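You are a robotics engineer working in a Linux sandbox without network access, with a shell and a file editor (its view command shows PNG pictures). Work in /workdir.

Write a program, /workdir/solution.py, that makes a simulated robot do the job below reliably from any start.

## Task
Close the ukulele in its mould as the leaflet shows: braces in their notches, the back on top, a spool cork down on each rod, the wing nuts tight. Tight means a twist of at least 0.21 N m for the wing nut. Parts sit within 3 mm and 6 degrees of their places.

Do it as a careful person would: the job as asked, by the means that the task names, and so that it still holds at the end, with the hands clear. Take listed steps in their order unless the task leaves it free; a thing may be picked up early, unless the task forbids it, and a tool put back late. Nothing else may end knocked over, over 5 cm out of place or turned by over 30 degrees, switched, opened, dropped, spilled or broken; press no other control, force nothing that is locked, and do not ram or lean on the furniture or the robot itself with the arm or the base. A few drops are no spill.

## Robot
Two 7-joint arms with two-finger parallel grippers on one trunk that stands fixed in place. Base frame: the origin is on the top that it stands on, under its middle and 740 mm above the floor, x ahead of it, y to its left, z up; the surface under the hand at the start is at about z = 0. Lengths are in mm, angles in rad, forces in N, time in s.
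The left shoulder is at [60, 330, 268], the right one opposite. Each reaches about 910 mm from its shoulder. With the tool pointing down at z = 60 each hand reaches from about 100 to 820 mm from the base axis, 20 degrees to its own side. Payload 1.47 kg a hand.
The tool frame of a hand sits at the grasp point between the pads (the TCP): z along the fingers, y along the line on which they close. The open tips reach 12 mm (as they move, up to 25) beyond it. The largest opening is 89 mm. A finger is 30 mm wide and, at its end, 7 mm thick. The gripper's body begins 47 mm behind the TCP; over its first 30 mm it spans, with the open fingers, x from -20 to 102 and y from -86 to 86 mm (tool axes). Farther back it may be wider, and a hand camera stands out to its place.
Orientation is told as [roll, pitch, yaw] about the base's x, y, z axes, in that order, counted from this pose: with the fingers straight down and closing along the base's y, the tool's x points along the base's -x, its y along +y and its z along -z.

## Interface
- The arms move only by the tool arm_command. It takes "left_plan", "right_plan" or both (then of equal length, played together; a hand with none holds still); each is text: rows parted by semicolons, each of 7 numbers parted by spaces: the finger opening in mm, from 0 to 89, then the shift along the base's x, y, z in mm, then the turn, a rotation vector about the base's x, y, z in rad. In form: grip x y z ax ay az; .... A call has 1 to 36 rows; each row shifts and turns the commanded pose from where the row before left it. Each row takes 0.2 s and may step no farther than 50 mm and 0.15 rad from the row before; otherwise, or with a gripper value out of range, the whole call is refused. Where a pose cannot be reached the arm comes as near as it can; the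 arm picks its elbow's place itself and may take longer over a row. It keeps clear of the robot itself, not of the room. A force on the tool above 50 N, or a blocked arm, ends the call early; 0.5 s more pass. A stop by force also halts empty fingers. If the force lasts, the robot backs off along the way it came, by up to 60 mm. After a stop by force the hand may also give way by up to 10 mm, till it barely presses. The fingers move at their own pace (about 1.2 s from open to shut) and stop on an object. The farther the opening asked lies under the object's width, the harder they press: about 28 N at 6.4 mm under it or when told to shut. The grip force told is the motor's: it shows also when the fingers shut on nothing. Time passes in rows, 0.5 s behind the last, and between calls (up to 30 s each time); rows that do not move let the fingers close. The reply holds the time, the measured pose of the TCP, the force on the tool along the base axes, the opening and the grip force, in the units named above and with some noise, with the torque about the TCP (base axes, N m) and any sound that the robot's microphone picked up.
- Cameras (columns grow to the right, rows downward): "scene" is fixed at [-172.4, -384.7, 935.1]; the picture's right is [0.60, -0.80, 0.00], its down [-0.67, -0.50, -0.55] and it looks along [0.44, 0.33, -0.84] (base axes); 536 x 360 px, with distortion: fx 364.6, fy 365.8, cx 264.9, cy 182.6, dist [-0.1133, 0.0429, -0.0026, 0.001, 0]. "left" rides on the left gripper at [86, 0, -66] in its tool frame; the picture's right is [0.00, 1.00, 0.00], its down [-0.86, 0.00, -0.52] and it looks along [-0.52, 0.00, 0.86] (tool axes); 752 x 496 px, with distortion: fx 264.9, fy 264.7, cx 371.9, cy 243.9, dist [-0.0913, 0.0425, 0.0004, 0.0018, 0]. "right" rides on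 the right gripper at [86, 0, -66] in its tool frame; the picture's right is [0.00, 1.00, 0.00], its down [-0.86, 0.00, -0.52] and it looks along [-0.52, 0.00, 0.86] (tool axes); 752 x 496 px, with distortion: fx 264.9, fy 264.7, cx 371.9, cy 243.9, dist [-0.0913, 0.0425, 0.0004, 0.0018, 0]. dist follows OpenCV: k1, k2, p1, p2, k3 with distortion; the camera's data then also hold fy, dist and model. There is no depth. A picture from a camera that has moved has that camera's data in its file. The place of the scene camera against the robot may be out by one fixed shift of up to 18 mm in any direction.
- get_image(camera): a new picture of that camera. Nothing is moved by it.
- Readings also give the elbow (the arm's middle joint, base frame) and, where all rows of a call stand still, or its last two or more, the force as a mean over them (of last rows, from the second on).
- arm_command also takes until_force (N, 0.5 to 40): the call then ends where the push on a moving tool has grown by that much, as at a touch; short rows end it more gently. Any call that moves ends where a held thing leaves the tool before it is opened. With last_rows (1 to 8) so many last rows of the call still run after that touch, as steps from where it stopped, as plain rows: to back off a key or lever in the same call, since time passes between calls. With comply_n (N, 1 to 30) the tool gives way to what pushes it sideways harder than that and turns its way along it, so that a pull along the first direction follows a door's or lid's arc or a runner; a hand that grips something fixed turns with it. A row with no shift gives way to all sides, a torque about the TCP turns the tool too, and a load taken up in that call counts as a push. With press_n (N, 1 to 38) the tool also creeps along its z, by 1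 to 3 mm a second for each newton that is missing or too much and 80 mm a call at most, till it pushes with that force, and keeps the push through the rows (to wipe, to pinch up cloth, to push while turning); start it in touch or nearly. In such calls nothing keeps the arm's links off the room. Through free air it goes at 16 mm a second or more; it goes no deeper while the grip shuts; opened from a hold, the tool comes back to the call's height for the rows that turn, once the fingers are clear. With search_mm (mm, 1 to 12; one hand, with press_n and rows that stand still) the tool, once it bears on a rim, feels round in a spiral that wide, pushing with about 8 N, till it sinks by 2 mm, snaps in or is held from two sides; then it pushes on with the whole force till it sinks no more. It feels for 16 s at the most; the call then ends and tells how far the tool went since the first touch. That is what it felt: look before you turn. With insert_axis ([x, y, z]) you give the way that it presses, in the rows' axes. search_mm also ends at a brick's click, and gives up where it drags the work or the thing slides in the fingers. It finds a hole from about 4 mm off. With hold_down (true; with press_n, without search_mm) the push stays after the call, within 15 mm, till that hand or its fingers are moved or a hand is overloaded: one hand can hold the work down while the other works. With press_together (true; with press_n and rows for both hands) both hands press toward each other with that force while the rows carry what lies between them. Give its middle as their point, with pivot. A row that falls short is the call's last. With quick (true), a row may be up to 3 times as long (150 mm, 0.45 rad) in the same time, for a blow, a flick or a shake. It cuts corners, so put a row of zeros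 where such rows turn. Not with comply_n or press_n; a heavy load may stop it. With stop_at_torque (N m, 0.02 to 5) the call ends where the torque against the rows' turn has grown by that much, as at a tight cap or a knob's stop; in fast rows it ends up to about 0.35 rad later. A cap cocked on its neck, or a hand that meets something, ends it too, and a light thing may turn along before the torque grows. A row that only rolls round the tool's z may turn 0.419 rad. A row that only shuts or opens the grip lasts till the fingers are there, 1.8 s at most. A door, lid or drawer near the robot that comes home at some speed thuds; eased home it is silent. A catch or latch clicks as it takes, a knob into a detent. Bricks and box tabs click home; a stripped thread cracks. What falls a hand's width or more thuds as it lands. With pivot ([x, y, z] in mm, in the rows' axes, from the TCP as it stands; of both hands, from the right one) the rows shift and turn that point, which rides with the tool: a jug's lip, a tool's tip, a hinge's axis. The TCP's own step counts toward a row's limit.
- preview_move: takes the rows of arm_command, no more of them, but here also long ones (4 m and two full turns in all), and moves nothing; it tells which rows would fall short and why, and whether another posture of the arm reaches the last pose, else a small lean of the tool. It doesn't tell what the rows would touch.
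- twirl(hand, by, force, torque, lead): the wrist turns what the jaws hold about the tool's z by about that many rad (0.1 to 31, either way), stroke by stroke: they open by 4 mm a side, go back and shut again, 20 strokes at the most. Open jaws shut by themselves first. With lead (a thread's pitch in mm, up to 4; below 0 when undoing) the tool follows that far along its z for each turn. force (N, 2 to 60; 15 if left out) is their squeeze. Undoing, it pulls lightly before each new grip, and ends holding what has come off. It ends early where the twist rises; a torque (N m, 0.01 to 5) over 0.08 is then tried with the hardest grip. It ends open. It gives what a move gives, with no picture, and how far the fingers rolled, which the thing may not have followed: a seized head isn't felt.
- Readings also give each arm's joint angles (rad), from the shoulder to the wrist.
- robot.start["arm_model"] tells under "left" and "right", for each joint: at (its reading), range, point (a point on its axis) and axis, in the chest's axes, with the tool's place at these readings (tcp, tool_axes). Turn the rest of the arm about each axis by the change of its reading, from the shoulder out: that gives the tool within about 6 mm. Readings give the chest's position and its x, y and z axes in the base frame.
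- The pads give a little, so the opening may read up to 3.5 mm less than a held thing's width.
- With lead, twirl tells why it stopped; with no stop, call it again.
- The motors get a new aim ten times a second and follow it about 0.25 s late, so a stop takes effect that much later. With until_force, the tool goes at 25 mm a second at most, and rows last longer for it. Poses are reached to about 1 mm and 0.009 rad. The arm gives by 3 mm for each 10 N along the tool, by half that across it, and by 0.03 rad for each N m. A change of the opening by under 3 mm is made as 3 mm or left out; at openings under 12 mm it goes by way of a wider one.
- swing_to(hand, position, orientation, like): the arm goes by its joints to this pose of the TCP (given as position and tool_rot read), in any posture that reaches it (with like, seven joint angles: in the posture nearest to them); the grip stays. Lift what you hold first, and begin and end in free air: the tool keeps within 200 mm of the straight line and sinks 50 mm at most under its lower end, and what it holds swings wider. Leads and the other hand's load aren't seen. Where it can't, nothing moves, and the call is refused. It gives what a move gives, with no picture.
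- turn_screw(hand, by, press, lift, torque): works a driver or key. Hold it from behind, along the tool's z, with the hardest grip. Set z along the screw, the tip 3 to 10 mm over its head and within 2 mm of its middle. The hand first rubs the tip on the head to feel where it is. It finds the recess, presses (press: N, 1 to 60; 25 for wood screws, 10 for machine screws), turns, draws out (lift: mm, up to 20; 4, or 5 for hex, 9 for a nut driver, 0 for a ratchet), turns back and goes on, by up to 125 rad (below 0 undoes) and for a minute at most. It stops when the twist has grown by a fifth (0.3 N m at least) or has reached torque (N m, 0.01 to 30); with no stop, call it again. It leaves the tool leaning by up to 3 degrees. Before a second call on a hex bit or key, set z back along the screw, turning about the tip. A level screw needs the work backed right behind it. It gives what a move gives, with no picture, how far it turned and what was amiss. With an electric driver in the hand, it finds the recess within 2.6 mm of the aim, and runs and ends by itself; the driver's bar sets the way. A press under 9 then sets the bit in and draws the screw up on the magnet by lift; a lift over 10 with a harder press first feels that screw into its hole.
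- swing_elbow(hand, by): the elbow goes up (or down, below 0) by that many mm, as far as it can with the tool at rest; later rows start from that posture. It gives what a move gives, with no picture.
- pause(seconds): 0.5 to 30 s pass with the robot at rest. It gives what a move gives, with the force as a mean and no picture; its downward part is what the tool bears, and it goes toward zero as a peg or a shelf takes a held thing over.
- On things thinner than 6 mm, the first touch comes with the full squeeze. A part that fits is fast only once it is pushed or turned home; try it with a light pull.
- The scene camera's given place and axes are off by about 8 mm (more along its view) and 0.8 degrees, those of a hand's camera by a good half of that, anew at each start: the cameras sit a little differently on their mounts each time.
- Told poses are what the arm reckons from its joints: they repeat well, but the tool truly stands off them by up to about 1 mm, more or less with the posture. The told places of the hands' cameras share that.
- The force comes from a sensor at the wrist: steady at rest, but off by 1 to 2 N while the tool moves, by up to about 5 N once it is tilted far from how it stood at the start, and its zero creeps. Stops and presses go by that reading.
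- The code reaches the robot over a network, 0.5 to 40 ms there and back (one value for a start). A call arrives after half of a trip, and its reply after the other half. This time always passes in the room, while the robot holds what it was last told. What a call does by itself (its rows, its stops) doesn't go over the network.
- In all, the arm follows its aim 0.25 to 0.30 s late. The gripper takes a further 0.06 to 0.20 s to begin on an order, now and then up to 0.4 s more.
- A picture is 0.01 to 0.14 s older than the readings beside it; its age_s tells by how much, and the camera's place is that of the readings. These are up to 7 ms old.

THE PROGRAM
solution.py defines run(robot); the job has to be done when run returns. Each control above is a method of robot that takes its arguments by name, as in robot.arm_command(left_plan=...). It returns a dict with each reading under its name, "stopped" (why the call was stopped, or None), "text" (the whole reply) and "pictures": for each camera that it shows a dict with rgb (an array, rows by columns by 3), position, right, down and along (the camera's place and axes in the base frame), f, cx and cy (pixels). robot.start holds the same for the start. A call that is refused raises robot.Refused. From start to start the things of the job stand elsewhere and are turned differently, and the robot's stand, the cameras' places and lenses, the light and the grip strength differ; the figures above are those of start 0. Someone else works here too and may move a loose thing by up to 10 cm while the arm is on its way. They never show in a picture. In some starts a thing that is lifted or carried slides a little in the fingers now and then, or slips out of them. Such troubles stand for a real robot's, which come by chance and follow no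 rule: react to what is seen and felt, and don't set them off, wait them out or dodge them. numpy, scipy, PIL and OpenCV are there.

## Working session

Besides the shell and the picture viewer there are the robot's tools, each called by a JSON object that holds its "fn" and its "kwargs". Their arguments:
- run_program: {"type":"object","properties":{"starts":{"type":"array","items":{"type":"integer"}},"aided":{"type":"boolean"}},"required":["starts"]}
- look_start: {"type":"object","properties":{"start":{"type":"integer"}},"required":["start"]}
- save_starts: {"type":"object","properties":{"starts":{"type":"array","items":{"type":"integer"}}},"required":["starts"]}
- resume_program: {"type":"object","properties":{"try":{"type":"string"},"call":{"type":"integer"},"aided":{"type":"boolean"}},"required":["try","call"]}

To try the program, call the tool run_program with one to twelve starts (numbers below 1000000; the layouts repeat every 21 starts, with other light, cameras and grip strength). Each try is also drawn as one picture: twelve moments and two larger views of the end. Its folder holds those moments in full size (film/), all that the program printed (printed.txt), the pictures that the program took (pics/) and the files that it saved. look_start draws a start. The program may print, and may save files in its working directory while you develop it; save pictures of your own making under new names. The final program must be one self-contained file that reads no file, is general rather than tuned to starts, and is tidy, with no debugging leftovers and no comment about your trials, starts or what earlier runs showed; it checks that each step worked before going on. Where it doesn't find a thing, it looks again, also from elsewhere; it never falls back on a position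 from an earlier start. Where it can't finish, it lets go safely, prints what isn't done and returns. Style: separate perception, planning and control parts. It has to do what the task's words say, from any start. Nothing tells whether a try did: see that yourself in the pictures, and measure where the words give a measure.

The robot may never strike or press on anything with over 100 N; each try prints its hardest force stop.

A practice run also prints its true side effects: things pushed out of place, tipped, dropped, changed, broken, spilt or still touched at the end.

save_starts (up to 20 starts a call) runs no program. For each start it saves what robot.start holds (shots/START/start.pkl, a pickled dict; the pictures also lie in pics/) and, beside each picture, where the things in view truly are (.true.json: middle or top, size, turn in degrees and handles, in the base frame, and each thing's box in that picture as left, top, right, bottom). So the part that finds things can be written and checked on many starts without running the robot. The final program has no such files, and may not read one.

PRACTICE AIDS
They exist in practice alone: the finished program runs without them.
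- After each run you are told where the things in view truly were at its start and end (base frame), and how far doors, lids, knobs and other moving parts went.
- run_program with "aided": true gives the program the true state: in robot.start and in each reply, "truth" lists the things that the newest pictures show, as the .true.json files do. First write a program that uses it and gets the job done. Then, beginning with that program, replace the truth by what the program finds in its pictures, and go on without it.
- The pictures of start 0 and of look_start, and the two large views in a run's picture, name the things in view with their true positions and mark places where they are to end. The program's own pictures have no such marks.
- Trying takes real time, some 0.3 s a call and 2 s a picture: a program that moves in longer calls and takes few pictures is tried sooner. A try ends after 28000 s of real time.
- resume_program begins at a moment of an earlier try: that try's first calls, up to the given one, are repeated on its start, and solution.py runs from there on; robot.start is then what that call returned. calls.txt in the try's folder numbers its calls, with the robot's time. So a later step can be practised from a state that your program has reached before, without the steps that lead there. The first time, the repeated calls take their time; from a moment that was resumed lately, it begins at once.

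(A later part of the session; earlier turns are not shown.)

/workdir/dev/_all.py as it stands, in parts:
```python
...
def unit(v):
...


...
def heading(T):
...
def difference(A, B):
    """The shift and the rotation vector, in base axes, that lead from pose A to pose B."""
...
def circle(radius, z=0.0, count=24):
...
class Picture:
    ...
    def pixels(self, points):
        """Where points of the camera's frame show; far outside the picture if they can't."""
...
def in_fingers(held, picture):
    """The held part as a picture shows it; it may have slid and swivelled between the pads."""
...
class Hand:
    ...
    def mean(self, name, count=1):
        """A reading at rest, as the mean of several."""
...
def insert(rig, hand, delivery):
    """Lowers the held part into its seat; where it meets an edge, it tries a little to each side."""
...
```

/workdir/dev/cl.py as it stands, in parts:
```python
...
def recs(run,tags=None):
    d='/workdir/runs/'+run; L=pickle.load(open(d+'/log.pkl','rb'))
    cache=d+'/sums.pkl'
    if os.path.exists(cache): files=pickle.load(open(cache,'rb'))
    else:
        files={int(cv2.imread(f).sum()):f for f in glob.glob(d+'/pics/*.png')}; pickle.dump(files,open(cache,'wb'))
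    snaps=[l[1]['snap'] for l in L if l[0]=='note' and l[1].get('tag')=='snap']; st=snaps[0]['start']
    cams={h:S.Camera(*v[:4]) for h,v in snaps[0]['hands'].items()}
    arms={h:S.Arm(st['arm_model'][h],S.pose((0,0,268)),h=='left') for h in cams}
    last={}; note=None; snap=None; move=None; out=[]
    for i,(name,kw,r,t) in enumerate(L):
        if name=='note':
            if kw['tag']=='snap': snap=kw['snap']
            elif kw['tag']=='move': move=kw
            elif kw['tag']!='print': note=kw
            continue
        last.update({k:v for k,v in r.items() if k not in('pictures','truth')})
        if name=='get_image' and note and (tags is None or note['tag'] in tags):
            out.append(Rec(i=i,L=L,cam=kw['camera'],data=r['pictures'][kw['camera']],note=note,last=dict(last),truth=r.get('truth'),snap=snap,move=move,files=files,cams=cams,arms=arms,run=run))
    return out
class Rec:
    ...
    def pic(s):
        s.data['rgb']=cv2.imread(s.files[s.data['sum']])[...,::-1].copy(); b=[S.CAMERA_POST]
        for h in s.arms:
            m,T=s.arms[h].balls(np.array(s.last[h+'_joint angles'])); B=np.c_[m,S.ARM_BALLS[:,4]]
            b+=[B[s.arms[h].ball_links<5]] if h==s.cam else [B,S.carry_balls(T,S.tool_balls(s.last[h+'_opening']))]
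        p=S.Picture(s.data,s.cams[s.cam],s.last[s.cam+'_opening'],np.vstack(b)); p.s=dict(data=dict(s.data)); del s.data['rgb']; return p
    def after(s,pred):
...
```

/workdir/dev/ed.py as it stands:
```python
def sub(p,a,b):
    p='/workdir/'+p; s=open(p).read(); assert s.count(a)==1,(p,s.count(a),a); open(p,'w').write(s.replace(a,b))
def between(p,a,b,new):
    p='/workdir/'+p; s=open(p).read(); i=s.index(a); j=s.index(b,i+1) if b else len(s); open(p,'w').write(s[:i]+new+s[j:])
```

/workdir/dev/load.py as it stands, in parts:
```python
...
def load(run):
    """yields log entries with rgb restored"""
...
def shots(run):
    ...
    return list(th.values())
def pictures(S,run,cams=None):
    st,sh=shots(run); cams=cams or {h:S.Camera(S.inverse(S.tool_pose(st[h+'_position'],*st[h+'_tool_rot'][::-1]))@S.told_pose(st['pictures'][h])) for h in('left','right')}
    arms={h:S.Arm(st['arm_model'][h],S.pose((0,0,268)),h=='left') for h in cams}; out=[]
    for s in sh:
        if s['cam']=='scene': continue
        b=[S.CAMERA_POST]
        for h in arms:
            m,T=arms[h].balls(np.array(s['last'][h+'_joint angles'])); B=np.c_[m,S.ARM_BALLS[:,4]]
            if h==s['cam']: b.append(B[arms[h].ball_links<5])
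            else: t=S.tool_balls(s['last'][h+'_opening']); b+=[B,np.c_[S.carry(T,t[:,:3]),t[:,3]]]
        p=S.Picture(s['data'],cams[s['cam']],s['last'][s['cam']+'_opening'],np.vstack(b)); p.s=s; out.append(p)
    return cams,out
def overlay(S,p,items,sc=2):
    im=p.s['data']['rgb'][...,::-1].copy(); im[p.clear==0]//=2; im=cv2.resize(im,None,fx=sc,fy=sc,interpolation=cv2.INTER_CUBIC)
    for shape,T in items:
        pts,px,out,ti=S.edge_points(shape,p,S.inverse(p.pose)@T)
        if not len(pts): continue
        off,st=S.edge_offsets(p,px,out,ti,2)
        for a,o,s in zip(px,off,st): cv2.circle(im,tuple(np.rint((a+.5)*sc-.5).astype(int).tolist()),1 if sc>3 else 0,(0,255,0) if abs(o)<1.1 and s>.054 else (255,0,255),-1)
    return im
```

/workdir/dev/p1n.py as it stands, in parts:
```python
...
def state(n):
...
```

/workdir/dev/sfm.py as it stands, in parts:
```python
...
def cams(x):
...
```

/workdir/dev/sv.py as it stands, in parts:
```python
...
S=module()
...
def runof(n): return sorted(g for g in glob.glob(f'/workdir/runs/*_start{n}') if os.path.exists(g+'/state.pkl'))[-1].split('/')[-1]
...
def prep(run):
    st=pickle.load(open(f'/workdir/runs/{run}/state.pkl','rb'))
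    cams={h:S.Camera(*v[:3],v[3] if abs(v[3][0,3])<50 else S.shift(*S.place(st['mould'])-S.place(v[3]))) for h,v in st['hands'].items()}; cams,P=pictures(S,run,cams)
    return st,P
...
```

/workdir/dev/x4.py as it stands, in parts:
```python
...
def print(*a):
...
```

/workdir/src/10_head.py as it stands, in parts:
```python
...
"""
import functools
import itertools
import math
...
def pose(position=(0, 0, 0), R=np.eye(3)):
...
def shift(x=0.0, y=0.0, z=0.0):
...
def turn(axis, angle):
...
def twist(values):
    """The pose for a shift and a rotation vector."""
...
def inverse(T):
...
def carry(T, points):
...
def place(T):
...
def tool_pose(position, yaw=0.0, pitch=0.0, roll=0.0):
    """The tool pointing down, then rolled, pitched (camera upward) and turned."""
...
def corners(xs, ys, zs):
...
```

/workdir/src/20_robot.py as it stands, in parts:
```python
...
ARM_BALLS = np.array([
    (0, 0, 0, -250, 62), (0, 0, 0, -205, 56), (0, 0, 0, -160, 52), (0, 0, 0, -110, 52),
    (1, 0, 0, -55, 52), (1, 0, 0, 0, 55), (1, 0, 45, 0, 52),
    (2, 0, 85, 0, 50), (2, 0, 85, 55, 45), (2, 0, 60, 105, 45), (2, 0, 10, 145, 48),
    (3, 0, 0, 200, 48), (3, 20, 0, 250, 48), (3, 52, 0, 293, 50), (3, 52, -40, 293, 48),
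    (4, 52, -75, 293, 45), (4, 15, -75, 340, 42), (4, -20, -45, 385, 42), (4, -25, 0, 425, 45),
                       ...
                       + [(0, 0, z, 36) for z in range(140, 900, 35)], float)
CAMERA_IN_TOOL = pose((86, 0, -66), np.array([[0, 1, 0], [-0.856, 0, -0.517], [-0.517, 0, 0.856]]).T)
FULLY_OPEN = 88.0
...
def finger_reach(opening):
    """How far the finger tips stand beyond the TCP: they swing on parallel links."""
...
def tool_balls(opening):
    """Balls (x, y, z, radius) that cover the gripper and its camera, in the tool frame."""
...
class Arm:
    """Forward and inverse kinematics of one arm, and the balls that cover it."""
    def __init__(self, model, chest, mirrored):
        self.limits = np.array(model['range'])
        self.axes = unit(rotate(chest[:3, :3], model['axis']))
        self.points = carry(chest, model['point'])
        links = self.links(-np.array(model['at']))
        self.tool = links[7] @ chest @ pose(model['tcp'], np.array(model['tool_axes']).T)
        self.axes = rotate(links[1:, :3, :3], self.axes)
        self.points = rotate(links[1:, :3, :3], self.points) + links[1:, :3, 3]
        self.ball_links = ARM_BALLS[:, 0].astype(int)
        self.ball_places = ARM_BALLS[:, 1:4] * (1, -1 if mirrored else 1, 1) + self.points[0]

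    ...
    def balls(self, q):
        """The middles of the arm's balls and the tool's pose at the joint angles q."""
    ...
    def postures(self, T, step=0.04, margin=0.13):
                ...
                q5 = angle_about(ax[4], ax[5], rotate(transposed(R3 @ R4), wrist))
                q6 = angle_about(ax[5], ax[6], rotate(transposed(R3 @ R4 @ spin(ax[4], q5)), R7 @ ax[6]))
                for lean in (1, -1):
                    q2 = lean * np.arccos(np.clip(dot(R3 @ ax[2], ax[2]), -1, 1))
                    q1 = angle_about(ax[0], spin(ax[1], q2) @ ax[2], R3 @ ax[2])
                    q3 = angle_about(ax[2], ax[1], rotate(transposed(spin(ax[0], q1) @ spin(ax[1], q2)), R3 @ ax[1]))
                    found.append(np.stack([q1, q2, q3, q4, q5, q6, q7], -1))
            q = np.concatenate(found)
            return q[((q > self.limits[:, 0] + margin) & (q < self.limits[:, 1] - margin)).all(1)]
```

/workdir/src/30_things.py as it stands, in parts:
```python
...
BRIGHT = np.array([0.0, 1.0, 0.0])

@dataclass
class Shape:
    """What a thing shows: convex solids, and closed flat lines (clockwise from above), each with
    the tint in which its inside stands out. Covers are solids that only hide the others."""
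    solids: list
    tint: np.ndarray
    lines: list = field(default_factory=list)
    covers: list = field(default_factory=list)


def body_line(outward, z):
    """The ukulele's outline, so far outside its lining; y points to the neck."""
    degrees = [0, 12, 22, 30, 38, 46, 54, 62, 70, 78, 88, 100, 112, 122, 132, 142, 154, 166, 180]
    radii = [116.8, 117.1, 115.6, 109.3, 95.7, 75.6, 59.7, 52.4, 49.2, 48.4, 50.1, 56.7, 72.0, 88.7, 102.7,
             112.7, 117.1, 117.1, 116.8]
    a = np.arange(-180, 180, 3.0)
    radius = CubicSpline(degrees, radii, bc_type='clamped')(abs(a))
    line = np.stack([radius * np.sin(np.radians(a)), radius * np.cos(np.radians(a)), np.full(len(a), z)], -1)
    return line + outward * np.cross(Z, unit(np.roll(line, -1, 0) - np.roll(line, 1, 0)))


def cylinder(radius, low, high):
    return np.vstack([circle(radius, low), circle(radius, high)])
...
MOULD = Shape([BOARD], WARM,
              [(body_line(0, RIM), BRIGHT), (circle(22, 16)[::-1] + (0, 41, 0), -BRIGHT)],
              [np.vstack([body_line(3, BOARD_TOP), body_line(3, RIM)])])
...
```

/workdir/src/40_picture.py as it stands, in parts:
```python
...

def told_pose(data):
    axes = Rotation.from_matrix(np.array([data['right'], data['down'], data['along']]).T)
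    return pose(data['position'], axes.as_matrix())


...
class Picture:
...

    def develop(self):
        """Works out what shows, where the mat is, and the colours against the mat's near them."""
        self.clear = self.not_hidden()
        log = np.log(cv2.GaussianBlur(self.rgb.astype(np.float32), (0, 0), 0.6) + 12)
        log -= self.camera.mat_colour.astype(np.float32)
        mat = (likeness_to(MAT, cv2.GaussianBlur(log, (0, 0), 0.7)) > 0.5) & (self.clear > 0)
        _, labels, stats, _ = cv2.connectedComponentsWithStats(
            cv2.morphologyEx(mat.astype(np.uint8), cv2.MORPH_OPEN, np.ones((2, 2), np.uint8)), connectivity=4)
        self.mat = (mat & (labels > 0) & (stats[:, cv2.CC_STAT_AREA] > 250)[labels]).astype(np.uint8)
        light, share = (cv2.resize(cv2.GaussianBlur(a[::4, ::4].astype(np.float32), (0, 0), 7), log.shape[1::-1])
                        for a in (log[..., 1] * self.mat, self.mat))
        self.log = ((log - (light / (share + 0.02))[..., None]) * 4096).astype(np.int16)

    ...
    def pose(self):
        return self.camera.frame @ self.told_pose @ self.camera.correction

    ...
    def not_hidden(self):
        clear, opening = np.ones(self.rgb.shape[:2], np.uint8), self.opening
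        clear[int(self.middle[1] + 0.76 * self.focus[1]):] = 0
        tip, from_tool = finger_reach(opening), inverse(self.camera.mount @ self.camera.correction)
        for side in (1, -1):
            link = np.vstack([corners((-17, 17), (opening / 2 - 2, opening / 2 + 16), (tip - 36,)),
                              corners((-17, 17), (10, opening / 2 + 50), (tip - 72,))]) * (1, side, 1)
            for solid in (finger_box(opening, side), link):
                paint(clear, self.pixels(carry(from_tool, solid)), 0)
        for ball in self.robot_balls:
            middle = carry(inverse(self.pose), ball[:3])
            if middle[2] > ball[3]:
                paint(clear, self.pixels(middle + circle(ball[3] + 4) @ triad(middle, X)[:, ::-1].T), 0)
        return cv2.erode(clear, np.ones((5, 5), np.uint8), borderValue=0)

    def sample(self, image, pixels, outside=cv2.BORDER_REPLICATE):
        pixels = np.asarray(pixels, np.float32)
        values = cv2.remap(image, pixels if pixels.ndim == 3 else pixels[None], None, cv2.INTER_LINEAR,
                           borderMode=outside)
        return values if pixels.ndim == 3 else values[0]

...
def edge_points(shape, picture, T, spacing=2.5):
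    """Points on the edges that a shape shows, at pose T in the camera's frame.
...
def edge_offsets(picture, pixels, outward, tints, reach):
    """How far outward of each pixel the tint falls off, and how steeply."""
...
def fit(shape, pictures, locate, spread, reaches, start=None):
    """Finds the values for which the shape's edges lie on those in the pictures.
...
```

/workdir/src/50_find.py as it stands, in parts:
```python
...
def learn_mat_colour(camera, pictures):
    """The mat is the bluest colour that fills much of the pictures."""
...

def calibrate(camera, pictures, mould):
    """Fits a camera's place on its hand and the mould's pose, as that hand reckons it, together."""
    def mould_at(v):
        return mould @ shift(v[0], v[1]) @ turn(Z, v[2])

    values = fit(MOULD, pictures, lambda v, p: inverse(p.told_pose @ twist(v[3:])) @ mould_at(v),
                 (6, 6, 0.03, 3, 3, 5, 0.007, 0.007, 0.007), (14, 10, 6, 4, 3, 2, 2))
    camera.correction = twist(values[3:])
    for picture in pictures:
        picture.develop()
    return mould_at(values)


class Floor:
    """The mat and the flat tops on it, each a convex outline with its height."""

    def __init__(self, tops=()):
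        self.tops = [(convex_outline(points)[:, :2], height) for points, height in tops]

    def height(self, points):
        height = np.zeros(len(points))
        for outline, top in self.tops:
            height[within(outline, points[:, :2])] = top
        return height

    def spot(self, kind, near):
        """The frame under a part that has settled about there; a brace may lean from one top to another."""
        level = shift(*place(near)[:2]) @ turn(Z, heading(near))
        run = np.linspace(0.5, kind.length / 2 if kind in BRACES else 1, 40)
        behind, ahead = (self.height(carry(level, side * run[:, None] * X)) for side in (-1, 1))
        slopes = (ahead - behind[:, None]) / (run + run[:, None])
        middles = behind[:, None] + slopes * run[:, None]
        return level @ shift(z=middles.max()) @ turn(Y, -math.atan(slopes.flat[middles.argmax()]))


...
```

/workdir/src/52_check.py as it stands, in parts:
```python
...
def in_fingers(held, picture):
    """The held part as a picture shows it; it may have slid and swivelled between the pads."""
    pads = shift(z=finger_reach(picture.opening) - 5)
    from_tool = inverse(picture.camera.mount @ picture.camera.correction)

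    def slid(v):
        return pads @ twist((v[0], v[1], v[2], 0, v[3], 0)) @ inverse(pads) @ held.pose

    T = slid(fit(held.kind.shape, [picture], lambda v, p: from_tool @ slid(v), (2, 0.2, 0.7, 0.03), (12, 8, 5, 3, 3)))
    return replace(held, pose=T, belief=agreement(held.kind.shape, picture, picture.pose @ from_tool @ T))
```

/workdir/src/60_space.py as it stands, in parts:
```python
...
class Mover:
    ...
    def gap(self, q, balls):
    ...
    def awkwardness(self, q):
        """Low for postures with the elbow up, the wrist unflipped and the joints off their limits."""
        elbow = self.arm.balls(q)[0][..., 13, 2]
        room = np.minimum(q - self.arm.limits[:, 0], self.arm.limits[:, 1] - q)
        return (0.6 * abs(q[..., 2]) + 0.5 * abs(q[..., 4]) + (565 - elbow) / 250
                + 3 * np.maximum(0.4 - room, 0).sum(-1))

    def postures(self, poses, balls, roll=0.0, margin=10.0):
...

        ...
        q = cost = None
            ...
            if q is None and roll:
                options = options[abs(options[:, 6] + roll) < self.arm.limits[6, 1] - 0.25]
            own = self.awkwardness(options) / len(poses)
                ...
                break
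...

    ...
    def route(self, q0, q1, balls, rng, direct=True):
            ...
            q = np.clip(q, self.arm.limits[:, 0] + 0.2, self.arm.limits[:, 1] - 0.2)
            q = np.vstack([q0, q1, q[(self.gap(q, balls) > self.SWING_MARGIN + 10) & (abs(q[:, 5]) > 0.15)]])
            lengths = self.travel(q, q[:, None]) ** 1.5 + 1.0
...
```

View /workdir/v/a.png

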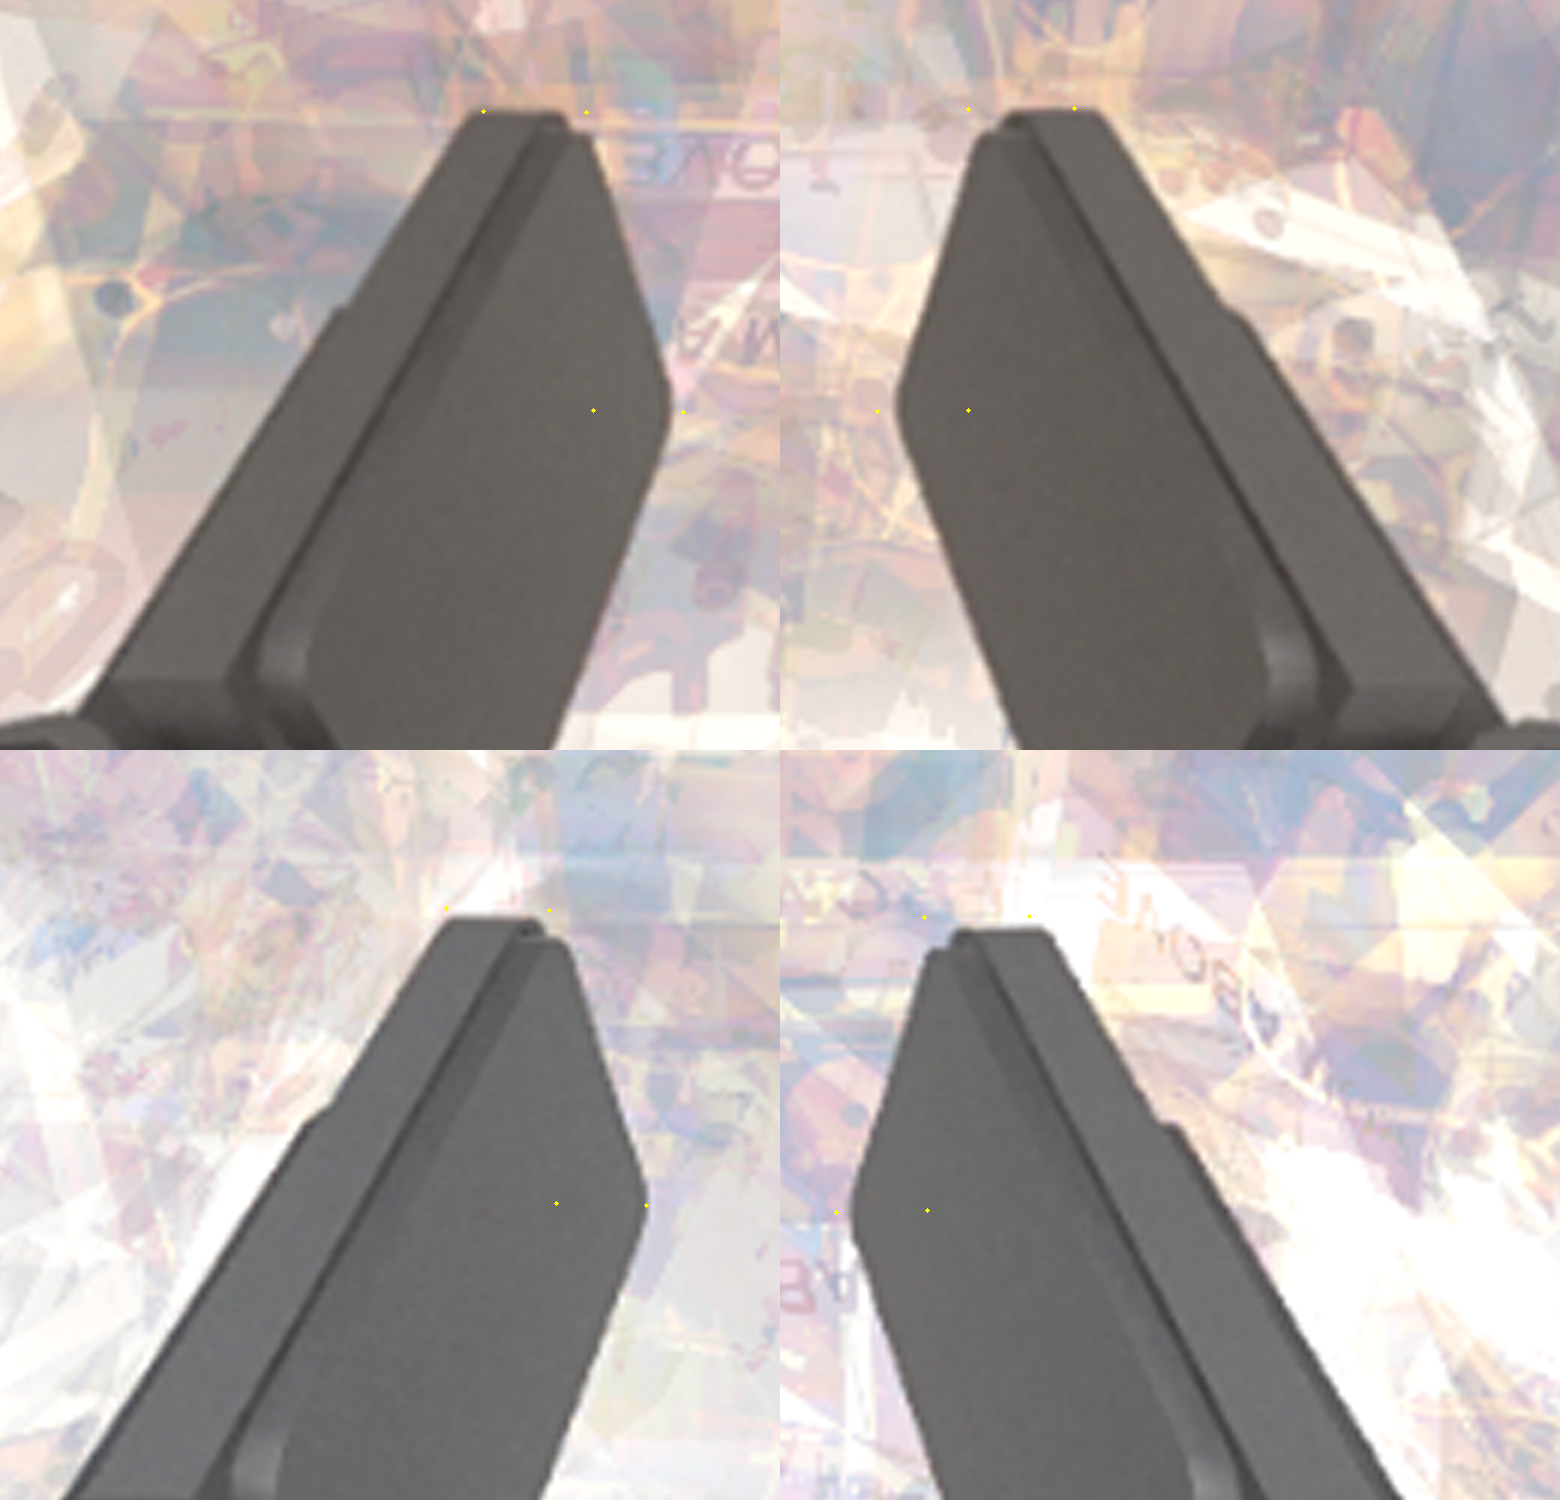

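```bash
cd /workdir && mkdir -p bak && cp -r src bak/src_ctx5 && python3 - <<'E'
import sys; sys.path.insert(0,'dev')
from ed import *
between('src/40_picture.py','def told_pose(data):','    def develop(self):','''@dataclass
class Camera:
    """What has been learnt about one hand's camera: how it sits on the tool and how the mat looks to it.

    The frame turns what its arm reckons into poses that hold for both arms."""
    mount: np.ndarray = field(default_factory=CAMERA_IN_TOOL.copy)
    mat_colour: np.ndarray = field(default_factory=lambda: np.zeros(3))
    frame: np.ndarray = field(default_factory=lambda: np.eye(4))


class Picture:
    """One picture of a hand's camera, with the tool's told pose and what the robot itself hides."""

    def __init__(self, data, camera, tool, opening, robot_balls):
        self.camera, self.tool = camera, tool
        self.focus = np.array([data['f'], data.get('fy', data['f'])])
        self.middle = np.array([data['cx'], data['cy']])
        self.distortion = data.get('dist', np.zeros(5))
        self.rgb, self.opening, self.robot_balls = data['rgb'], opening, robot_balls
        self.develop()

''')
sub('src/40_picture.py','self.camera.frame @ self.told_pose @ self.camera.correction','self.camera.frame @ self.tool @ self.camera.mount')
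sub('src/40_picture.py','inverse(self.camera.mount @ self.camera.correction)','inverse(self.camera.mount)')
sub('src/40_picture.py','''    def sample(self''','''    def with_fingers(self):
        """The same picture with nothing counted as hidden."""
        bare = copy.copy(self)
        bare.clear = np.ones_like(self.clear)
        return bare

    def sample(self''')
sub('src/10_head.py','import functools\n','import copy\nimport functools\n')
sub('src/20_robot.py','CAMERA_IN_TOOL = pose((86, 0, -66), np.array([[0, 1, 0], [-0.856, 0, -0.517], [-0.517, 0, 0.856]]).T)','CAMERA_IN_TOOL = shift(86.4, 0, -66.2) @ turn(Y, -0.543) @ turn(Z, math.pi / 2)')
sub('src/20_robot.py','''            return q[((q > self.limits[:, 0] + margin) & (q < self.limits[:, 1] - margin)).all(1)]''','''            return q[((q > self.limits[:, 0] + margin) & (q < self.limits[:, 1] - margin)).all(1)]''')
sub('src/20_robot.py','''        self.limits = np.array(model['range'])
''','''        self.limits = np.array(model['range'])
        self.limits[5, 0] = 0.05  # the wrist is never flipped
''')
sub('src/20_robot.py','''        self.ball_links =''','''        self.roll_sign = np.sign(self.axes[6] @ self.tool[:3, 2])
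        self.ball_links =''')
sub('src/60_space.py','abs(options[:, 6] + roll)','abs(options[:, 6] + self.arm.roll_sign * roll)')
sub('src/60_space.py',"q[(self.gap(q, balls) > self.SWING_MARGIN + 10) & (abs(q[:, 5]) > 0.15)]","q[self.gap(q, balls) > self.SWING_MARGIN + 10]")
sub('src/60_space.py',"the elbow up, the wrist unflipped and","the elbow up, the wrist untwisted and")
between('src/50_find.py','def calibrate(','class Floor','''def calibrate(camera, pictures, mould):
    """Fits a camera's place on its hand and the mould's pose, as that hand reckons it.

    The fingers tell best where the camera sits, and the mould from several sides which way it looks."""
    tips = shift(z=finger_reach(pictures[0].opening))

    def mount(v):
        return tips @ twist(v) @ inverse(tips) @ camera.mount

    def fit_to_mould(spread, reaches):
        v = fit(MOULD, pictures, lambda v, p: inverse(p.tool @ mount(v[4:])) @ mould @ shift(*v[:3]) @ turn(Z, v[3]),
                spread, reaches)
        return mount(v[4:]), mould @ shift(*v[:3]) @ turn(Z, v[3])

    camera.mount, mould = fit_to_mould((6, 6, 0.01, 0.03, 3, 3, 5, 0.007, 0.007, 0.007), (14, 10, 6, 4, 3, 2))
    camera.mount = mount(fit(fingers(pictures[0].opening), [picture.with_fingers() for picture in pictures],
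                             lambda v, p: inverse(mount(v)), (2, 2, 2, 1e-4, 1e-4, 1e-4), (6, 4, 3, 2, 2)))
    camera.mount, mould = fit_to_mould((2, 2, 2, 0.005, 0.003, 0.003, 0.003, 0.005, 0.005, 0.005), (4, 3, 2, 2))
    for picture in pictures:
        picture.develop()
    return mould


''')
sub('src/30_things.py','''def body_line(''','''def fingers(opening):
    """The ends of the fingers in the tool frame: blades and pads, with the rest of them as covers."""
    tip, inner = finger_reach(opening), opening / 2
    blade = np.vstack([corners((-15, 15), (inner + 2, inner + 7), (tip,)),
                       corners((-15, 15), (inner + 2, inner + 8.5), (tip - 18,))])
    pad = corners((-15, 15), (inner, inner + 2), (tip - 1.5, tip - 18))
    rest = corners((-20, 20), (inner - 4, inner + 14), (tip - 19, tip - 40))
    return Shape([solid * (1, side, 1) for solid in (blade, pad) for side in (1, -1)], -BRIGHT,
                 covers=[rest * (1, side, 1) for side in (1, -1)])


def body_line(''')
sub('src/52_check.py','inverse(picture.camera.mount @ picture.camera.correction)','inverse(picture.camera.mount)')
# dev loaders
between('dev/load.py','def pictures(','def overlay','''def toolpose(S,last,h): return S.tool_pose(last[h+'_position'],*last[h+'_tool_rot'][::-1])
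def camera_of(S,v): return S.Camera(v[0]@v[1],v[2]) if len(v)==5 else S.Camera(*v[:3])
def pictures(S,run,cams=None):
    st,sh=shots(run); cams=cams or {h:S.Camera() for h in('left','right')}
    arms={h:S.Arm(st['arm_model'][h],S.pose((0,0,268)),h=='left') for h in cams}; out=[]
    for s in sh:
        if s['cam']=='scene': continue
        b=[S.CAMERA_POST]
        for h in arms:
            m,T=arms[h].balls(np.array(s['last'][h+'_joint angles'])); B=np.c_[m,S.ARM_BALLS[:,4]]
            if h==s['cam']: b.append(B[arms[h].ball_links<5])
            else: t=S.tool_balls(s['last'][h+'_opening']); b+=[B,np.c_[S.carry(T,t[:,:3]),t[:,3]]]
        p=S.Picture(s['data'],cams[s['cam']],toolpose(S,s['last'],s['cam']),s['last'][s['cam']+'_opening'],np.vstack(b)); p.s=s; out.append(p)
    return cams,out
''')
sub('dev/cl.py',"cams={h:S.Camera(*v[:4]) for h,v in snaps[0]['hands'].items()}","cams={h:camera_of(S,v) for h,v in snaps[0]['hands'].items()}")
sub('dev/cl.py',"S.Picture(s.data,s.cams[s.cam],","S.Picture(s.data,s.cams[s.cam],toolpose(S,s.last,s.cam),")
E
cat > dev/f1.py <<'E'
"""finger calibration data from the survey runs"""
import sys; sys.path.insert(0,'dev')
from sv import *
out={}
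for n in map(int,sys.argv[2:]):
    run=runof(n); st=pickle.load(open(f'runs/{run}/state.pkl','rb')); cams,P=pictures(S,run)
    for h,c in cams.items():
        own=[p for p in P if p.camera is c]; S.learn_mat_colour(c,own); M=st['mould']
        v=S.fit(S.MOULD,own,lambda v,p:S.inverse(p.tool@S.CAMERA_IN_TOOL@S.twist(v[3:]))@M@S.shift(v[0],v[1])@S.turn(S.Z,v[2]),(6,6,.03,3,3,5,.007,.007,.007),(14,10,6,4,3,2))
        c.mount=S.CAMERA_IN_TOOL@S.twist(v[3:]); m0=c.mount.copy(); B=[p.with_fingers() for p in own]; sh=S.fingers(own[0].opening)
        w=S.fit(sh,B,lambda v,p:S.inverse(S.shift(*v)@m0),(2,2,2),(6,4,3,2,2)); T=S.inverse(S.shift(*w)@m0)
        pts,px,o,ti=S.edge_points(sh,B[0],T,1.5); off=np.array([S.edge_offsets(p,px,o,ti,3) for p in B]); med=np.median(off[:,0],0)
        out[n,h]=dict(m0=m0,w=w,pts=pts,px=px+med[:,None]*o,o=o,med=med,focus=B[0].focus,middle=B[0].middle,dist=B[0].distortion,opening=own[0].opening)
        print(n,h,own[0].opening,S.place(m0),w,med.std().round(2),flush=True)
pickle.dump(out,open(sys.argv[1],'wb'))
E
export OMP_NUM_THREADS=1 OPENBLAS_NUM_THREADS=1; python3 - <<'E'
import sys; sys.path.insert(0,'dev')
from sv import *
print(S.CAMERA_IN_TOOL)
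st=pickle.load(open('shots/0/start.pkl','rb')); d=st['pictures']['left']; print(S.inverse(toolpose(S,st,'left'))[:3,:3]@np.array([d['right'],d['down'],d['along']]).T)
E
(python3 dev/f1.py /tmp/fa.pkl 22 23 24 25 26 27 28 29 30 31 > /tmp/a.txt 2>&1 & python3 dev/f1.py /tmp/fb.pkl 32 33 34 35 36 37 38 39 40 41 42 > /tmp/b.txt 2>&1; wait); cat /tmp/a.txt /tmp/b.txt
```

```text
[[  0.    -0.86  -0.52  86.4 ]
 [  1.     0.     0.     0.  ]
 [  0.    -0.52   0.86 -66.2 ]
 [  0.     0.     0.     1.  ]]
[[-0.   -0.86 -0.52]
 [ 1.   -0.   -0.  ]
 [ 0.   -0.52  0.86]]
22 left 88.8 [ 89.45  -2.99 -68.97] [-0.53  0.33 -0.23] 0.89
22 right 88.8 [ 83.61  -4.56 -64.26] [-0.41 -0.2  -0.91] 0.9
23 left 88.9 [ 89.21   2.79 -76.04] [ 0.39 -0.39 -1.65] 1.07
23 right 88.9 [ 85.96   4.18 -64.67] [ 0.21 -0.21 -0.82] 0.93
24 left 88.9 [ 82.38  -5.78 -54.95] [-0.05  0.07 -1.05] 1.15
24 right 88.9 [ 88.82  -0.54 -66.58] [-0.18 -0.23 -1.29] 0.89
25 left 88.8 [ 93.66   3.59 -64.48] [-0.2  -0.22 -0.48] 1.09
25 right 88.8 [ 86.98   2.13 -63.43] [-0.24 -0.2  -1.37] 0.9
26 left 88.7 [ 84.1   -0.71 -61.32] [ 0.01 -0.59 -2.12] 0.96
26 right 88.7 [ 87.24   2.91 -65.7 ] [ 0.04 -0.13 -1.19] 1.11
27 left 88.8 [ 87.67   2.59 -70.75] [ 0.09 -0.02 -0.75] 1.15
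27 right 88.8 [ 86.51  -0.4  -59.46] [ 0.17 -0.32 -0.49] 1.01
28 left 88.8 [ 87.79   1.43 -63.86] [ 0.02  0.07 -0.76] 0.99
28 right 88.8 [ 82.78  -0.09 -59.44] [-0.21  0.15 -1.4 ] 1.11
29 left 88.8 [ 79.67  -0.62 -57.82] [-0.19  0.   -0.7 ] 1.05
29 right 88.8 [ 84.96   3.79 -62.51] [-0.02 -0.26 -0.81] 1.11
30 left 88.9 [ 87.6    2.99 -61.79] [-0.02 -0.27 -0.66] 1.14
30 right 88.9 [ 83.79  -2.68 -57.8 ] [ 0.13 -0.08 -1.16] 0.92
31 left 88.7 [ 81.54  -4.11 -62.48] [-0.68 -0.2  -0.84] 1.06
31 right 88.7 [ 79.82   0.7  -62.25] [-0.18 -0.12 -0.85] 0.95
32 left 88.7 [ 84.03   0.16 -71.63] [-0.35 -0.15 -0.56] 2640.73
32 right 88.7 [ 88.74   0.05 -68.05] [-0.34  0.03 -1.59] 1.11
33 left 88.8 [ 87.6   -1.87 -69.26] [-0.1  -0.12 -0.74] 0.87
33 right 88.8 [ 87.26   1.64 -71.17] [ 0.18 -0.24 -1.4 ] 0.86
34 left 88.9 [ 90.56   4.87 -73.31] [ 0.24 -0.01 -1.15] 1.12
34 right 88.9 [ 85.27   1.66 -53.61] [ 0.31 -0.27 -1.44] 1.0
35 left 88.7 [ 82.37   2.2  -64.13] [-0.42 -0.19 -0.54] 0.87
35 right 88.7 [ 85.46  -0.87 -60.55] [ 0.13 -0.35 -1.44] 0.89
36 left 88.8 [ 83.88  -2.88 -61.24] [-0.39 -0.05 -0.75] 1.2
36 right 88.8 [ 87.9    2.3  -64.42] [-0.51 -0.19 -0.73] 1.11
37 left 88.9 [ 81.8   -4.52 -60.97] [ 0.07 -0.21 -0.78] 0.9
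37 right 88.9 [ 89.01   3.69 -71.26] [-0.21 -0.12 -0.75] 0.91
38 left 88.8 [ 78.59  -0.67 -65.17] [ 0.07 -0.42 -0.24] 0.8
38 right 88.8 [ 86.47  -1.27 -69.96] [ 0.92 -0.52 -2.3 ] 0.96
39 left 88.8 [ 88.7    0.29 -64.52] [-0.31  0.1  -0.47] 1.05
39 right 88.8 [ 90.    -0.51 -73.11] [ 0.19 -0.4  -1.15] 0.96
40 left 88.8 [ 80.62   3.59 -59.28] [-0.12 -0.14 -0.55] 0.81
40 right 88.8 [ 94.17   0.77 -70.3 ] [-0.01  0.02 -1.11] 0.68
41 left 88.8 [ 85.09   8.33 -69.53] [-0.31 -0.24 -1.25] 0.92
41 right 88.8 [ 83.86  -2.45 -67.5 ] [ 0.05 -0.06 -1.7 ] 1.04
42 left 88.8 [ 82.83   0.47 -64.49] [-0.21 -0.02 -0.56] 0.72
42 right 88.8 [ 80.83   0.95 -65.33] [ 0.02 -0.27 -1.25] 1.15
```

```bash
cd /workdir && export OMP_NUM_THREADS=1 OPENBLAS_NUM_THREADS=1 && cat > dev/f2.py <<'E'
import sys; sys.path.insert(0,'dev')
from sv import *
from scipy.optimize import least_squares
from scipy.sparse import lil_matrix
D={**pickle.load(open('/tmp/fa.pkl','rb')),**pickle.load(open('/tmp/fb.pkl','rb'))}; keys=list(D)
def solids(g,o):
    A,B,C,Dz,E,F,G,H=g; tip,i=S.finger_reach(o),o/2
    bl=np.vstack([S.corners((-A,A),(i+B,i+C),(tip+Dz,)),S.corners((-A,A),(i+B,i+E),(tip-18,))]); pad=S.corners((-F,F),(i+G,i+B),(tip-H,tip-22))
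    return [s*(1,k,1) for s in (bl,pad) for k in (1,-1)]
def res1(g,w,d):
    P=S.Picture.__new__(S.Picture); P.focus,P.middle,P.distortion=d['focus'],d['middle'],d['dist']; T=S.inverse(S.shift(*w[:3])@d['m0']); ok=abs(d['med'])<3.2; px=d['px'][ok]; out=[]
    for s in solids(g,d['opening']):
        u=P.pixels(S.carry(T,s)); h=u[cv2.convexHull(u.astype(np.float32),returnPoints=False)[:,0]]; e=S.unit(np.roll(h,-1,0)-h); n=e[:,::-1]*(1,-1)
        out.append(((px[:,None]-h)*n).sum(-1).max(1))
    return np.min(out,0)-w[3]
g=np.array([15,2,7,0,8.5,15,0,1.5]); W={k:np.r_[D[k]['w'],0] for k in keys}
ns=[len(res1(g,W[k],D[k])) for k in keys]
def allres(x):
    return np.concatenate([np.r_[res1(x[:8],x[8+4*i:12+4*i],D[k]),x[8+4*i:11+4*i]/1.0,(x[11+4*i])/1.0] for i,k in enumerate(keys)]+[(x[:8]-g)/1.])
J=lil_matrix((sum(ns)+4*len(keys)+8,8+4*len(keys))); J[:,:8]=1; a=0
for i,n in enumerate(ns): J[a:a+n+4,8+4*i:12+4*i]=1; a+=n+4
r=least_squares(allres,np.r_[g,np.concatenate([W[k] for k in keys])],jac_sparsity=J,loss='soft_l1',f_scale=.4,max_nfev=25); x=r.x
print('g',x[:8],'rms',r.fun.std(),'med',np.median(abs(r.fun))); w=x[8:].reshape(-1,4)
for h in('left','right'): m=[k[1]==h for k in keys]; print(h,w[m].mean(0),w[m].std(0))
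d=D[keys[0]]; im=np.zeros((800,1500,3),np.uint8); P=S.Picture.__new__(S.Picture); P.focus,P.middle,P.distortion=d['focus'],d['middle'],d['dist']
for j,side in enumerate((1,-1)):
    o=d['px'][(d['px'][:,0]-P.middle[0])*side>0].min(0)-4; f=lambda u:np.rint((u-o)*9+(750*j,0)).astype(np.int32)
    for s in solids(x[:8],d['opening']):
        if s[0,1]*side>0: cv2.polylines(im,[cv2.convexHull(f(P.pixels(S.carry(S.inverse(S.shift(*w[0,:3])@d['m0']),s))))],True,(0,255,0))
    for u in d['px']:
        if (u[0]-P.middle[0])*side>0: cv2.circle(im,tuple(f(u).tolist()),2,(255,255,255),-1)
cv2.imwrite('v/a.png',cv2.resize(im,None,fx=.6,fy=.6,interpolation=cv2.INTER_AREA))
E
time python3 dev/f2.py
```

```text
g [15.82  2.27  6.72  0.3   7.03 14.53 -0.    0.92] rms 0.5820880929481614 med 0.1206237687130467
left [-0.08 -0.13  0.12 -0.25] [0.25 0.2  0.43 0.13]
right [ 0.06 -0.18 -0.26 -0.27] [0.3  0.15 0.38 0.14]
real	0m3.840s
user	0m3.718s
sys	0m0.082s
```

View /workdir/v/a.png

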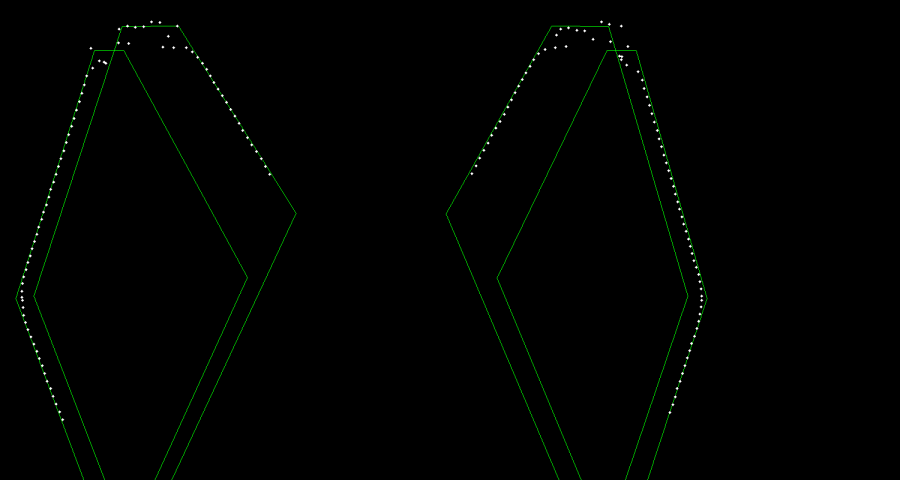

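```bash
cd /workdir && export OMP_NUM_THREADS=1 OPENBLAS_NUM_THREADS=1 && cat > dev/f3.py <<'E'
import sys; sys.path.insert(0,'dev')
from sv import *
D={**pickle.load(open('/tmp/fa.pkl','rb')),**pickle.load(open('/tmp/fb.pkl','rb'))}
if not os.path.exists('/tmp/fc.pkl'):
    C={}
    for n in range(22,43):
        st,sh=shots(runof(n))
        for h in('left','right'):
            own=[s['data'] for s in sh if s['cam']==h]; C[n,h]=dict(own[0],rgb=np.median([d['rgb'] for d in own],0).astype(np.uint8))
    pickle.dump(C,open('/tmp/fc.pkl','wb'))
C=pickle.load(open('/tmp/fc.pkl','rb'))
def shape(g,o):
    A,B,Cc,Dz,E,F,G,H=g; tip,i=S.finger_reach(o),o/2
    bl=np.vstack([S.corners((-A,A),(i+B,i+Cc),(tip+Dz,)),S.corners((-A,A),(i+B,i+E),(tip-18,))]); pad=S.corners((-F,F),(i+G,i+B),(tip-H,tip-22))
    return S.Shape([s*(1,k,1) for s in (bl,pad) for k in (1,-1)],-S.BRIGHT,covers=S.fingers(o).covers)
g=np.array(sys.argv[1:],float)
for k,d in D.items():
    p=S.Picture(C[k],S.Camera(d['m0']),np.eye(4),d['opening'],[]).with_fingers(); sh=shape(g,d['opening'])
    w=S.fit(sh,[p],lambda v,p:S.inverse(S.shift(*v)@d['m0']),(2,2,2),(6,4,3,2,2)); pts,px,o,ti=S.edge_points(sh,p,S.inverse(S.shift(*w)@d['m0']),1.5); off,stp=S.edge_offsets(p,px,o,ti,4); off=np.where(stp>.05,off,9)
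    d.update(w=w,px=px+off[:,None]*o,med=off*.7)
pickle.dump(D,open('/tmp/fa.pkl','wb')); pickle.dump({},open('/tmp/fb.pkl','wb')); w=np.array([d['w'] for d in D.values()]); print(w.mean(0),w.std(0))
E
python3 dev/f3.py 15 2.2 7 -0.5 7 14.5 0 1.5 && python3 dev/f2.py
```

```text
[-0.41 -0.16 -0.37] [0.28 0.18 0.45]
g [15.71  0.6   6.87 -1.93  6.97 13.8   0.14  0.78] rms 0.2234349257906048 med 0.0953338476788171
left [-0.06 -0.14  0.15 -0.03] [0.25 0.2  0.42 0.1 ]
right [ 0.09 -0.18 -0.24 -0.05] [0.29 0.16 0.39 0.12]
```

View /workdir/v/a.png

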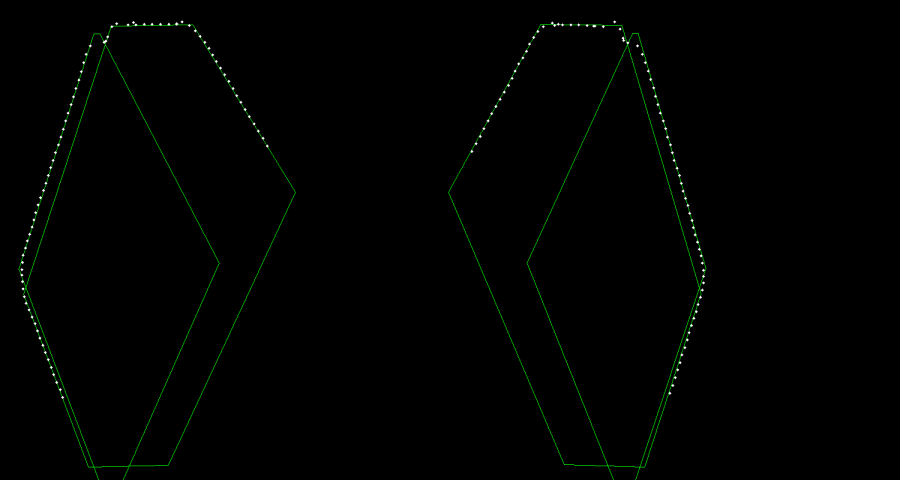

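```bash
cd /workdir && export OMP_NUM_THREADS=1 OPENBLAS_NUM_THREADS=1 && python3 - <<'E'
import sys; sys.path.insert(0,'dev')
from ed import *
between('src/30_things.py','def fingers(','def body_line(','''def fingers(opening):
    """The ends of the fingers in the tool frame, with the rest of them as covers."""
    end = np.vstack([corners((-15.7, 15.7), (0.7, 6.9), (-1.9, -18)), corners((-13.8, 13.8), (0.15,), (-1, -22))])
    rest = corners((-20, 20), (-4, 14), (-19, -40))
    end, rest = ([(solid + (0, opening / 2, finger_reach(opening))) * (1, side, 1) for side in (1, -1)]
                 for solid in (end, rest))
    return Shape(end, -BRIGHT, covers=rest)


''')
between('dev/cl.py','class Rec:','    def __init__','''def recal(run,R):
    """gives the records a calibration by the present code"""
    f=f'/workdir/runs/{run}/cal.pkl'
    if not os.path.exists(f):
        V=[r for r in recs(run,['view']) if r.snap is None]; out={}
        for h in('left','right'):
            c=V[0].cams[h]; c.mount=S.CAMERA_IN_TOOL.copy(); c.frame=np.eye(4); m=S.calibrate(c,[r.pic() for r in V if r.cam==h],R[-1].snap['mould']); out[h]=c.mount,m
        pickle.dump(out,open(f,'wb'))
    out=pickle.load(open(f,'rb'))
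    for r in R: r.cams[r.cam].mount=out[r.cam][0]; r.cams[r.cam].frame=S.shift(z=-out[r.cam][1][2,3]); r.mould=r.cams[r.cam].frame@out[r.cam][1]; r.pose=r.cams[r.cam].frame@toolpose(S,r.last,r.cam)
    print(run,{h:(S.place(m).round(2).tolist(),round(S.heading(m),4)) for h,(c,m) in out.items()}); return R
class Rec:
''')
E
cat > /tmp/v.py <<'E'
import sys; sys.path.insert(0,'dev')
from cl import *
for run in ('015_start42','015_start24','015_start25','015_start35'):
    line=None; mv=None
    for r in recal(run,recs(run,['come_over_seat','pick'])):
        if not r.held or r.held.kind is S.NUT: continue
        p=r.pic(); h=S.in_fingers(r.held,p); d,a=S.difference(r.held.pose,h.pose)
        if r.move is not mv:
            if line: print(line)
            mv=r.move; line='%s %-6s %s'%(run[-2:],r.held.kind.name[:6],r.cam[0])
        line+=' | %4.1f %4.1f %4.1f %5.2f b%.2f'%(*d,a[1],h.belief)
    print(line)
E
python3 /tmp/v.py
```

```text
015_start42 {'left': ([307.78, 90.01, -0.37], -0.0002), 'right': ([307.64, 90.09, 0.8], -0.0002)}
42 short  r | -1.1  0.1 -0.1 -0.08 b0.92 |  0.6 -0.1 -0.4 -0.01 b0.52 |  0.2 -0.3  0.0 -0.02 b0.51
42 long b r |  1.3 -0.1 -0.8 -0.01 b0.85 |  0.7 -0.1  0.0 -0.03 b0.28 |  2.0 -0.0  0.1  0.02 b0.31
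42 middle l | -2.3 -0.1  0.7 -0.06 b0.96 | -0.9 -0.2  0.1 -0.01 b0.49 | -0.3  0.0 -0.3 -0.01 b0.47
42 back   l |  0.1  0.1  0.6 -0.00 b0.95 |  0.2  0.2  0.5 -0.00 b0.93 |  0.2  0.1  0.4 -0.00 b0.85
42 spool  l |  3.3 -0.0  0.1  0.03 b0.66 |  4.0 -0.1 -1.1 -0.02 b0.58 |  3.1 -0.1 -0.1 -0.01 b0.48
42 spool  r |  2.8 -0.1 -0.6 -0.00 b0.92 |  2.4  0.1 -0.2 -0.04 b0.68 |  2.7 -0.3 -0.9 -0.01 b0.73
42 spool  l | -0.5  0.1 -0.7 -0.02 b0.69 | -0.8 -0.0 -0.0  0.01 b1.00 | -0.7 -0.1 -0.3 -0.00 b0.99
42 spool  r |  1.5  0.1 -0.5 -0.02 b0.88 |  0.2  0.0  0.1 -0.00 b0.25 |  0.2  0.0  0.0  0.00 b0.26
42 spool  l |  0.0  0.0  0.0  0.00 b0.00 |  0.6 -0.0 -0.8  0.02 b0.60 | -0.2  0.1 -0.6 -0.02 b0.61
015_start24 {'left': ([357.65, 40.48, 0.35], 0.0005), 'right': ([357.82, 40.05, 0.47], 0.0012)}
24 long b l | -0.1 -0.0  1.0 -0.03 b0.75 |  1.3 -0.3  0.2 -0.02 b0.41 |  1.3 -0.2  0.5 -0.02 b0.47
24 middle r | -1.1  0.0  0.1 -0.05 b0.95 |  0.0  0.0  0.1 -0.02 b0.49 |  0.5 -0.4 -0.4  0.00 b0.39
24 short  r | -0.4 -0.1  0.0 -0.04 b0.78 |  1.3 -0.1 -0.3  0.01 b0.53 |  0.9 -0.2  0.1  0.00 b0.50
24 back   l | -0.2  0.0 -0.3  0.00 b0.63 | -0.1  0.3  0.1 -0.00 b0.88 | -0.1  0.3 -0.0  0.00 b0.83
24 spool  r |  2.0 -0.1 -1.8 -0.01 b0.95 |  1.5 -0.1 -1.3  0.01 b0.93 |  1.6  0.0 -1.4  0.01 b0.78
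24 spool  l |  1.0 -0.1 -1.6 -0.00 b0.79 |  0.4  0.0 -1.4 -0.02 b0.72 |  0.3 -0.1 -1.4  0.00 b0.86
24 spool  r |  1.7 -0.1 -1.3 -0.02 b0.85 |  2.0 -0.1 -1.4 -0.01 b0.90 |  2.1 -0.0 -1.5 -0.01 b0.72
24 spool  l |  0.3 -0.1 -0.3 -0.02 b0.69 |  0.9  0.0 -1.7 -0.04 b0.51 |  0.7 -0.2 -0.8 -0.00 b0.56
24 spool  r |  2.4 -0.0 -2.2 -0.03 b0.58 |  2.4 -0.0 -1.4 -0.00 b0.51 |  1.9 -0.1 -0.5  0.04 b0.32
24 spool  r |  1.8 -0.0 -0.9 -0.02 b0.77 |  2.0 -0.0 -1.3 -0.01 b0.52 |  1.7  0.0 -0.5  0.04 b0.33
015_start25 {'left': ([357.66, 140.23, -0.56], -0.0002), 'right': ([357.88, 139.86, 0.45], -0.0001)}
25 short  l | -2.2 -0.1  0.4 -0.06 b0.96 | -0.7  0.0 -0.1 -0.02 b0.52 |  1.1  0.2 -0.3  0.04 b0.56
25 middle r | -1.6 -0.2 -0.4 -0.06 b0.98 |  0.4 -0.0 -0.1 -0.02 b0.44 |  0.5  0.1  0.1 -0.02 b0.47
25 long b l | -0.1 -0.0 -0.9 -0.01 b0.15
25 long b l | -0.2  0.2  0.2 -0.03 b0.93 | -0.6  0.1  0.4 -0.05 b0.45 |  1.6  0.2  0.3  0.01 b0.44
25 back   l |  0.7  0.1  0.2 -0.01 b0.90 |  0.5  0.2 -0.0 -0.01 b0.86 |  0.5  0.1  0.2 -0.01 b0.91
25 spool  l |  0.9  0.1 -0.9 -0.03 b0.71 |  1.2  0.0 -1.0 -0.01 b0.74 |  1.2  0.0 -0.6  0.03 b0.54
25 spool  r |  0.0  0.0  0.0  0.00 b0.00 |  2.0  0.0 -0.7 -0.01 b0.89 |  1.9  0.1 -0.7 -0.01 b0.99
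25 spool  r |  2.1  0.0 -0.5  0.03 b0.61 |  2.2  0.1 -0.7 -0.00 b0.93 |  2.1 -0.0 -0.7 -0.01 b0.81
25 spool  r |  2.2  0.0 -1.7 -0.02 b0.98 |  1.6 -0.0 -1.0 -0.01 b0.71 |  1.9  0.0 -1.2 -0.01 b0.80
25 spool  r |  2.7  0.1 -0.9 -0.01 b0.67 |  2.3  0.0 -0.6 -0.01 b0.66 |  2.3  0.0 -0.5 -0.00 b0.42
015_start35 {'left': ([357.16, 489.48, -0.24], -0.002), 'right': ([357.65, 490.15, -0.02], 0.0017)}
35 middle l | -1.2 -0.2  0.9 -0.02 b0.78 |  0.2 -0.0  0.2 -0.01 b0.53 |  0.5  0.1  0.2 -0.00 b0.54
35 long b l | -0.6  0.3 -0.2 -0.00 b0.84
```

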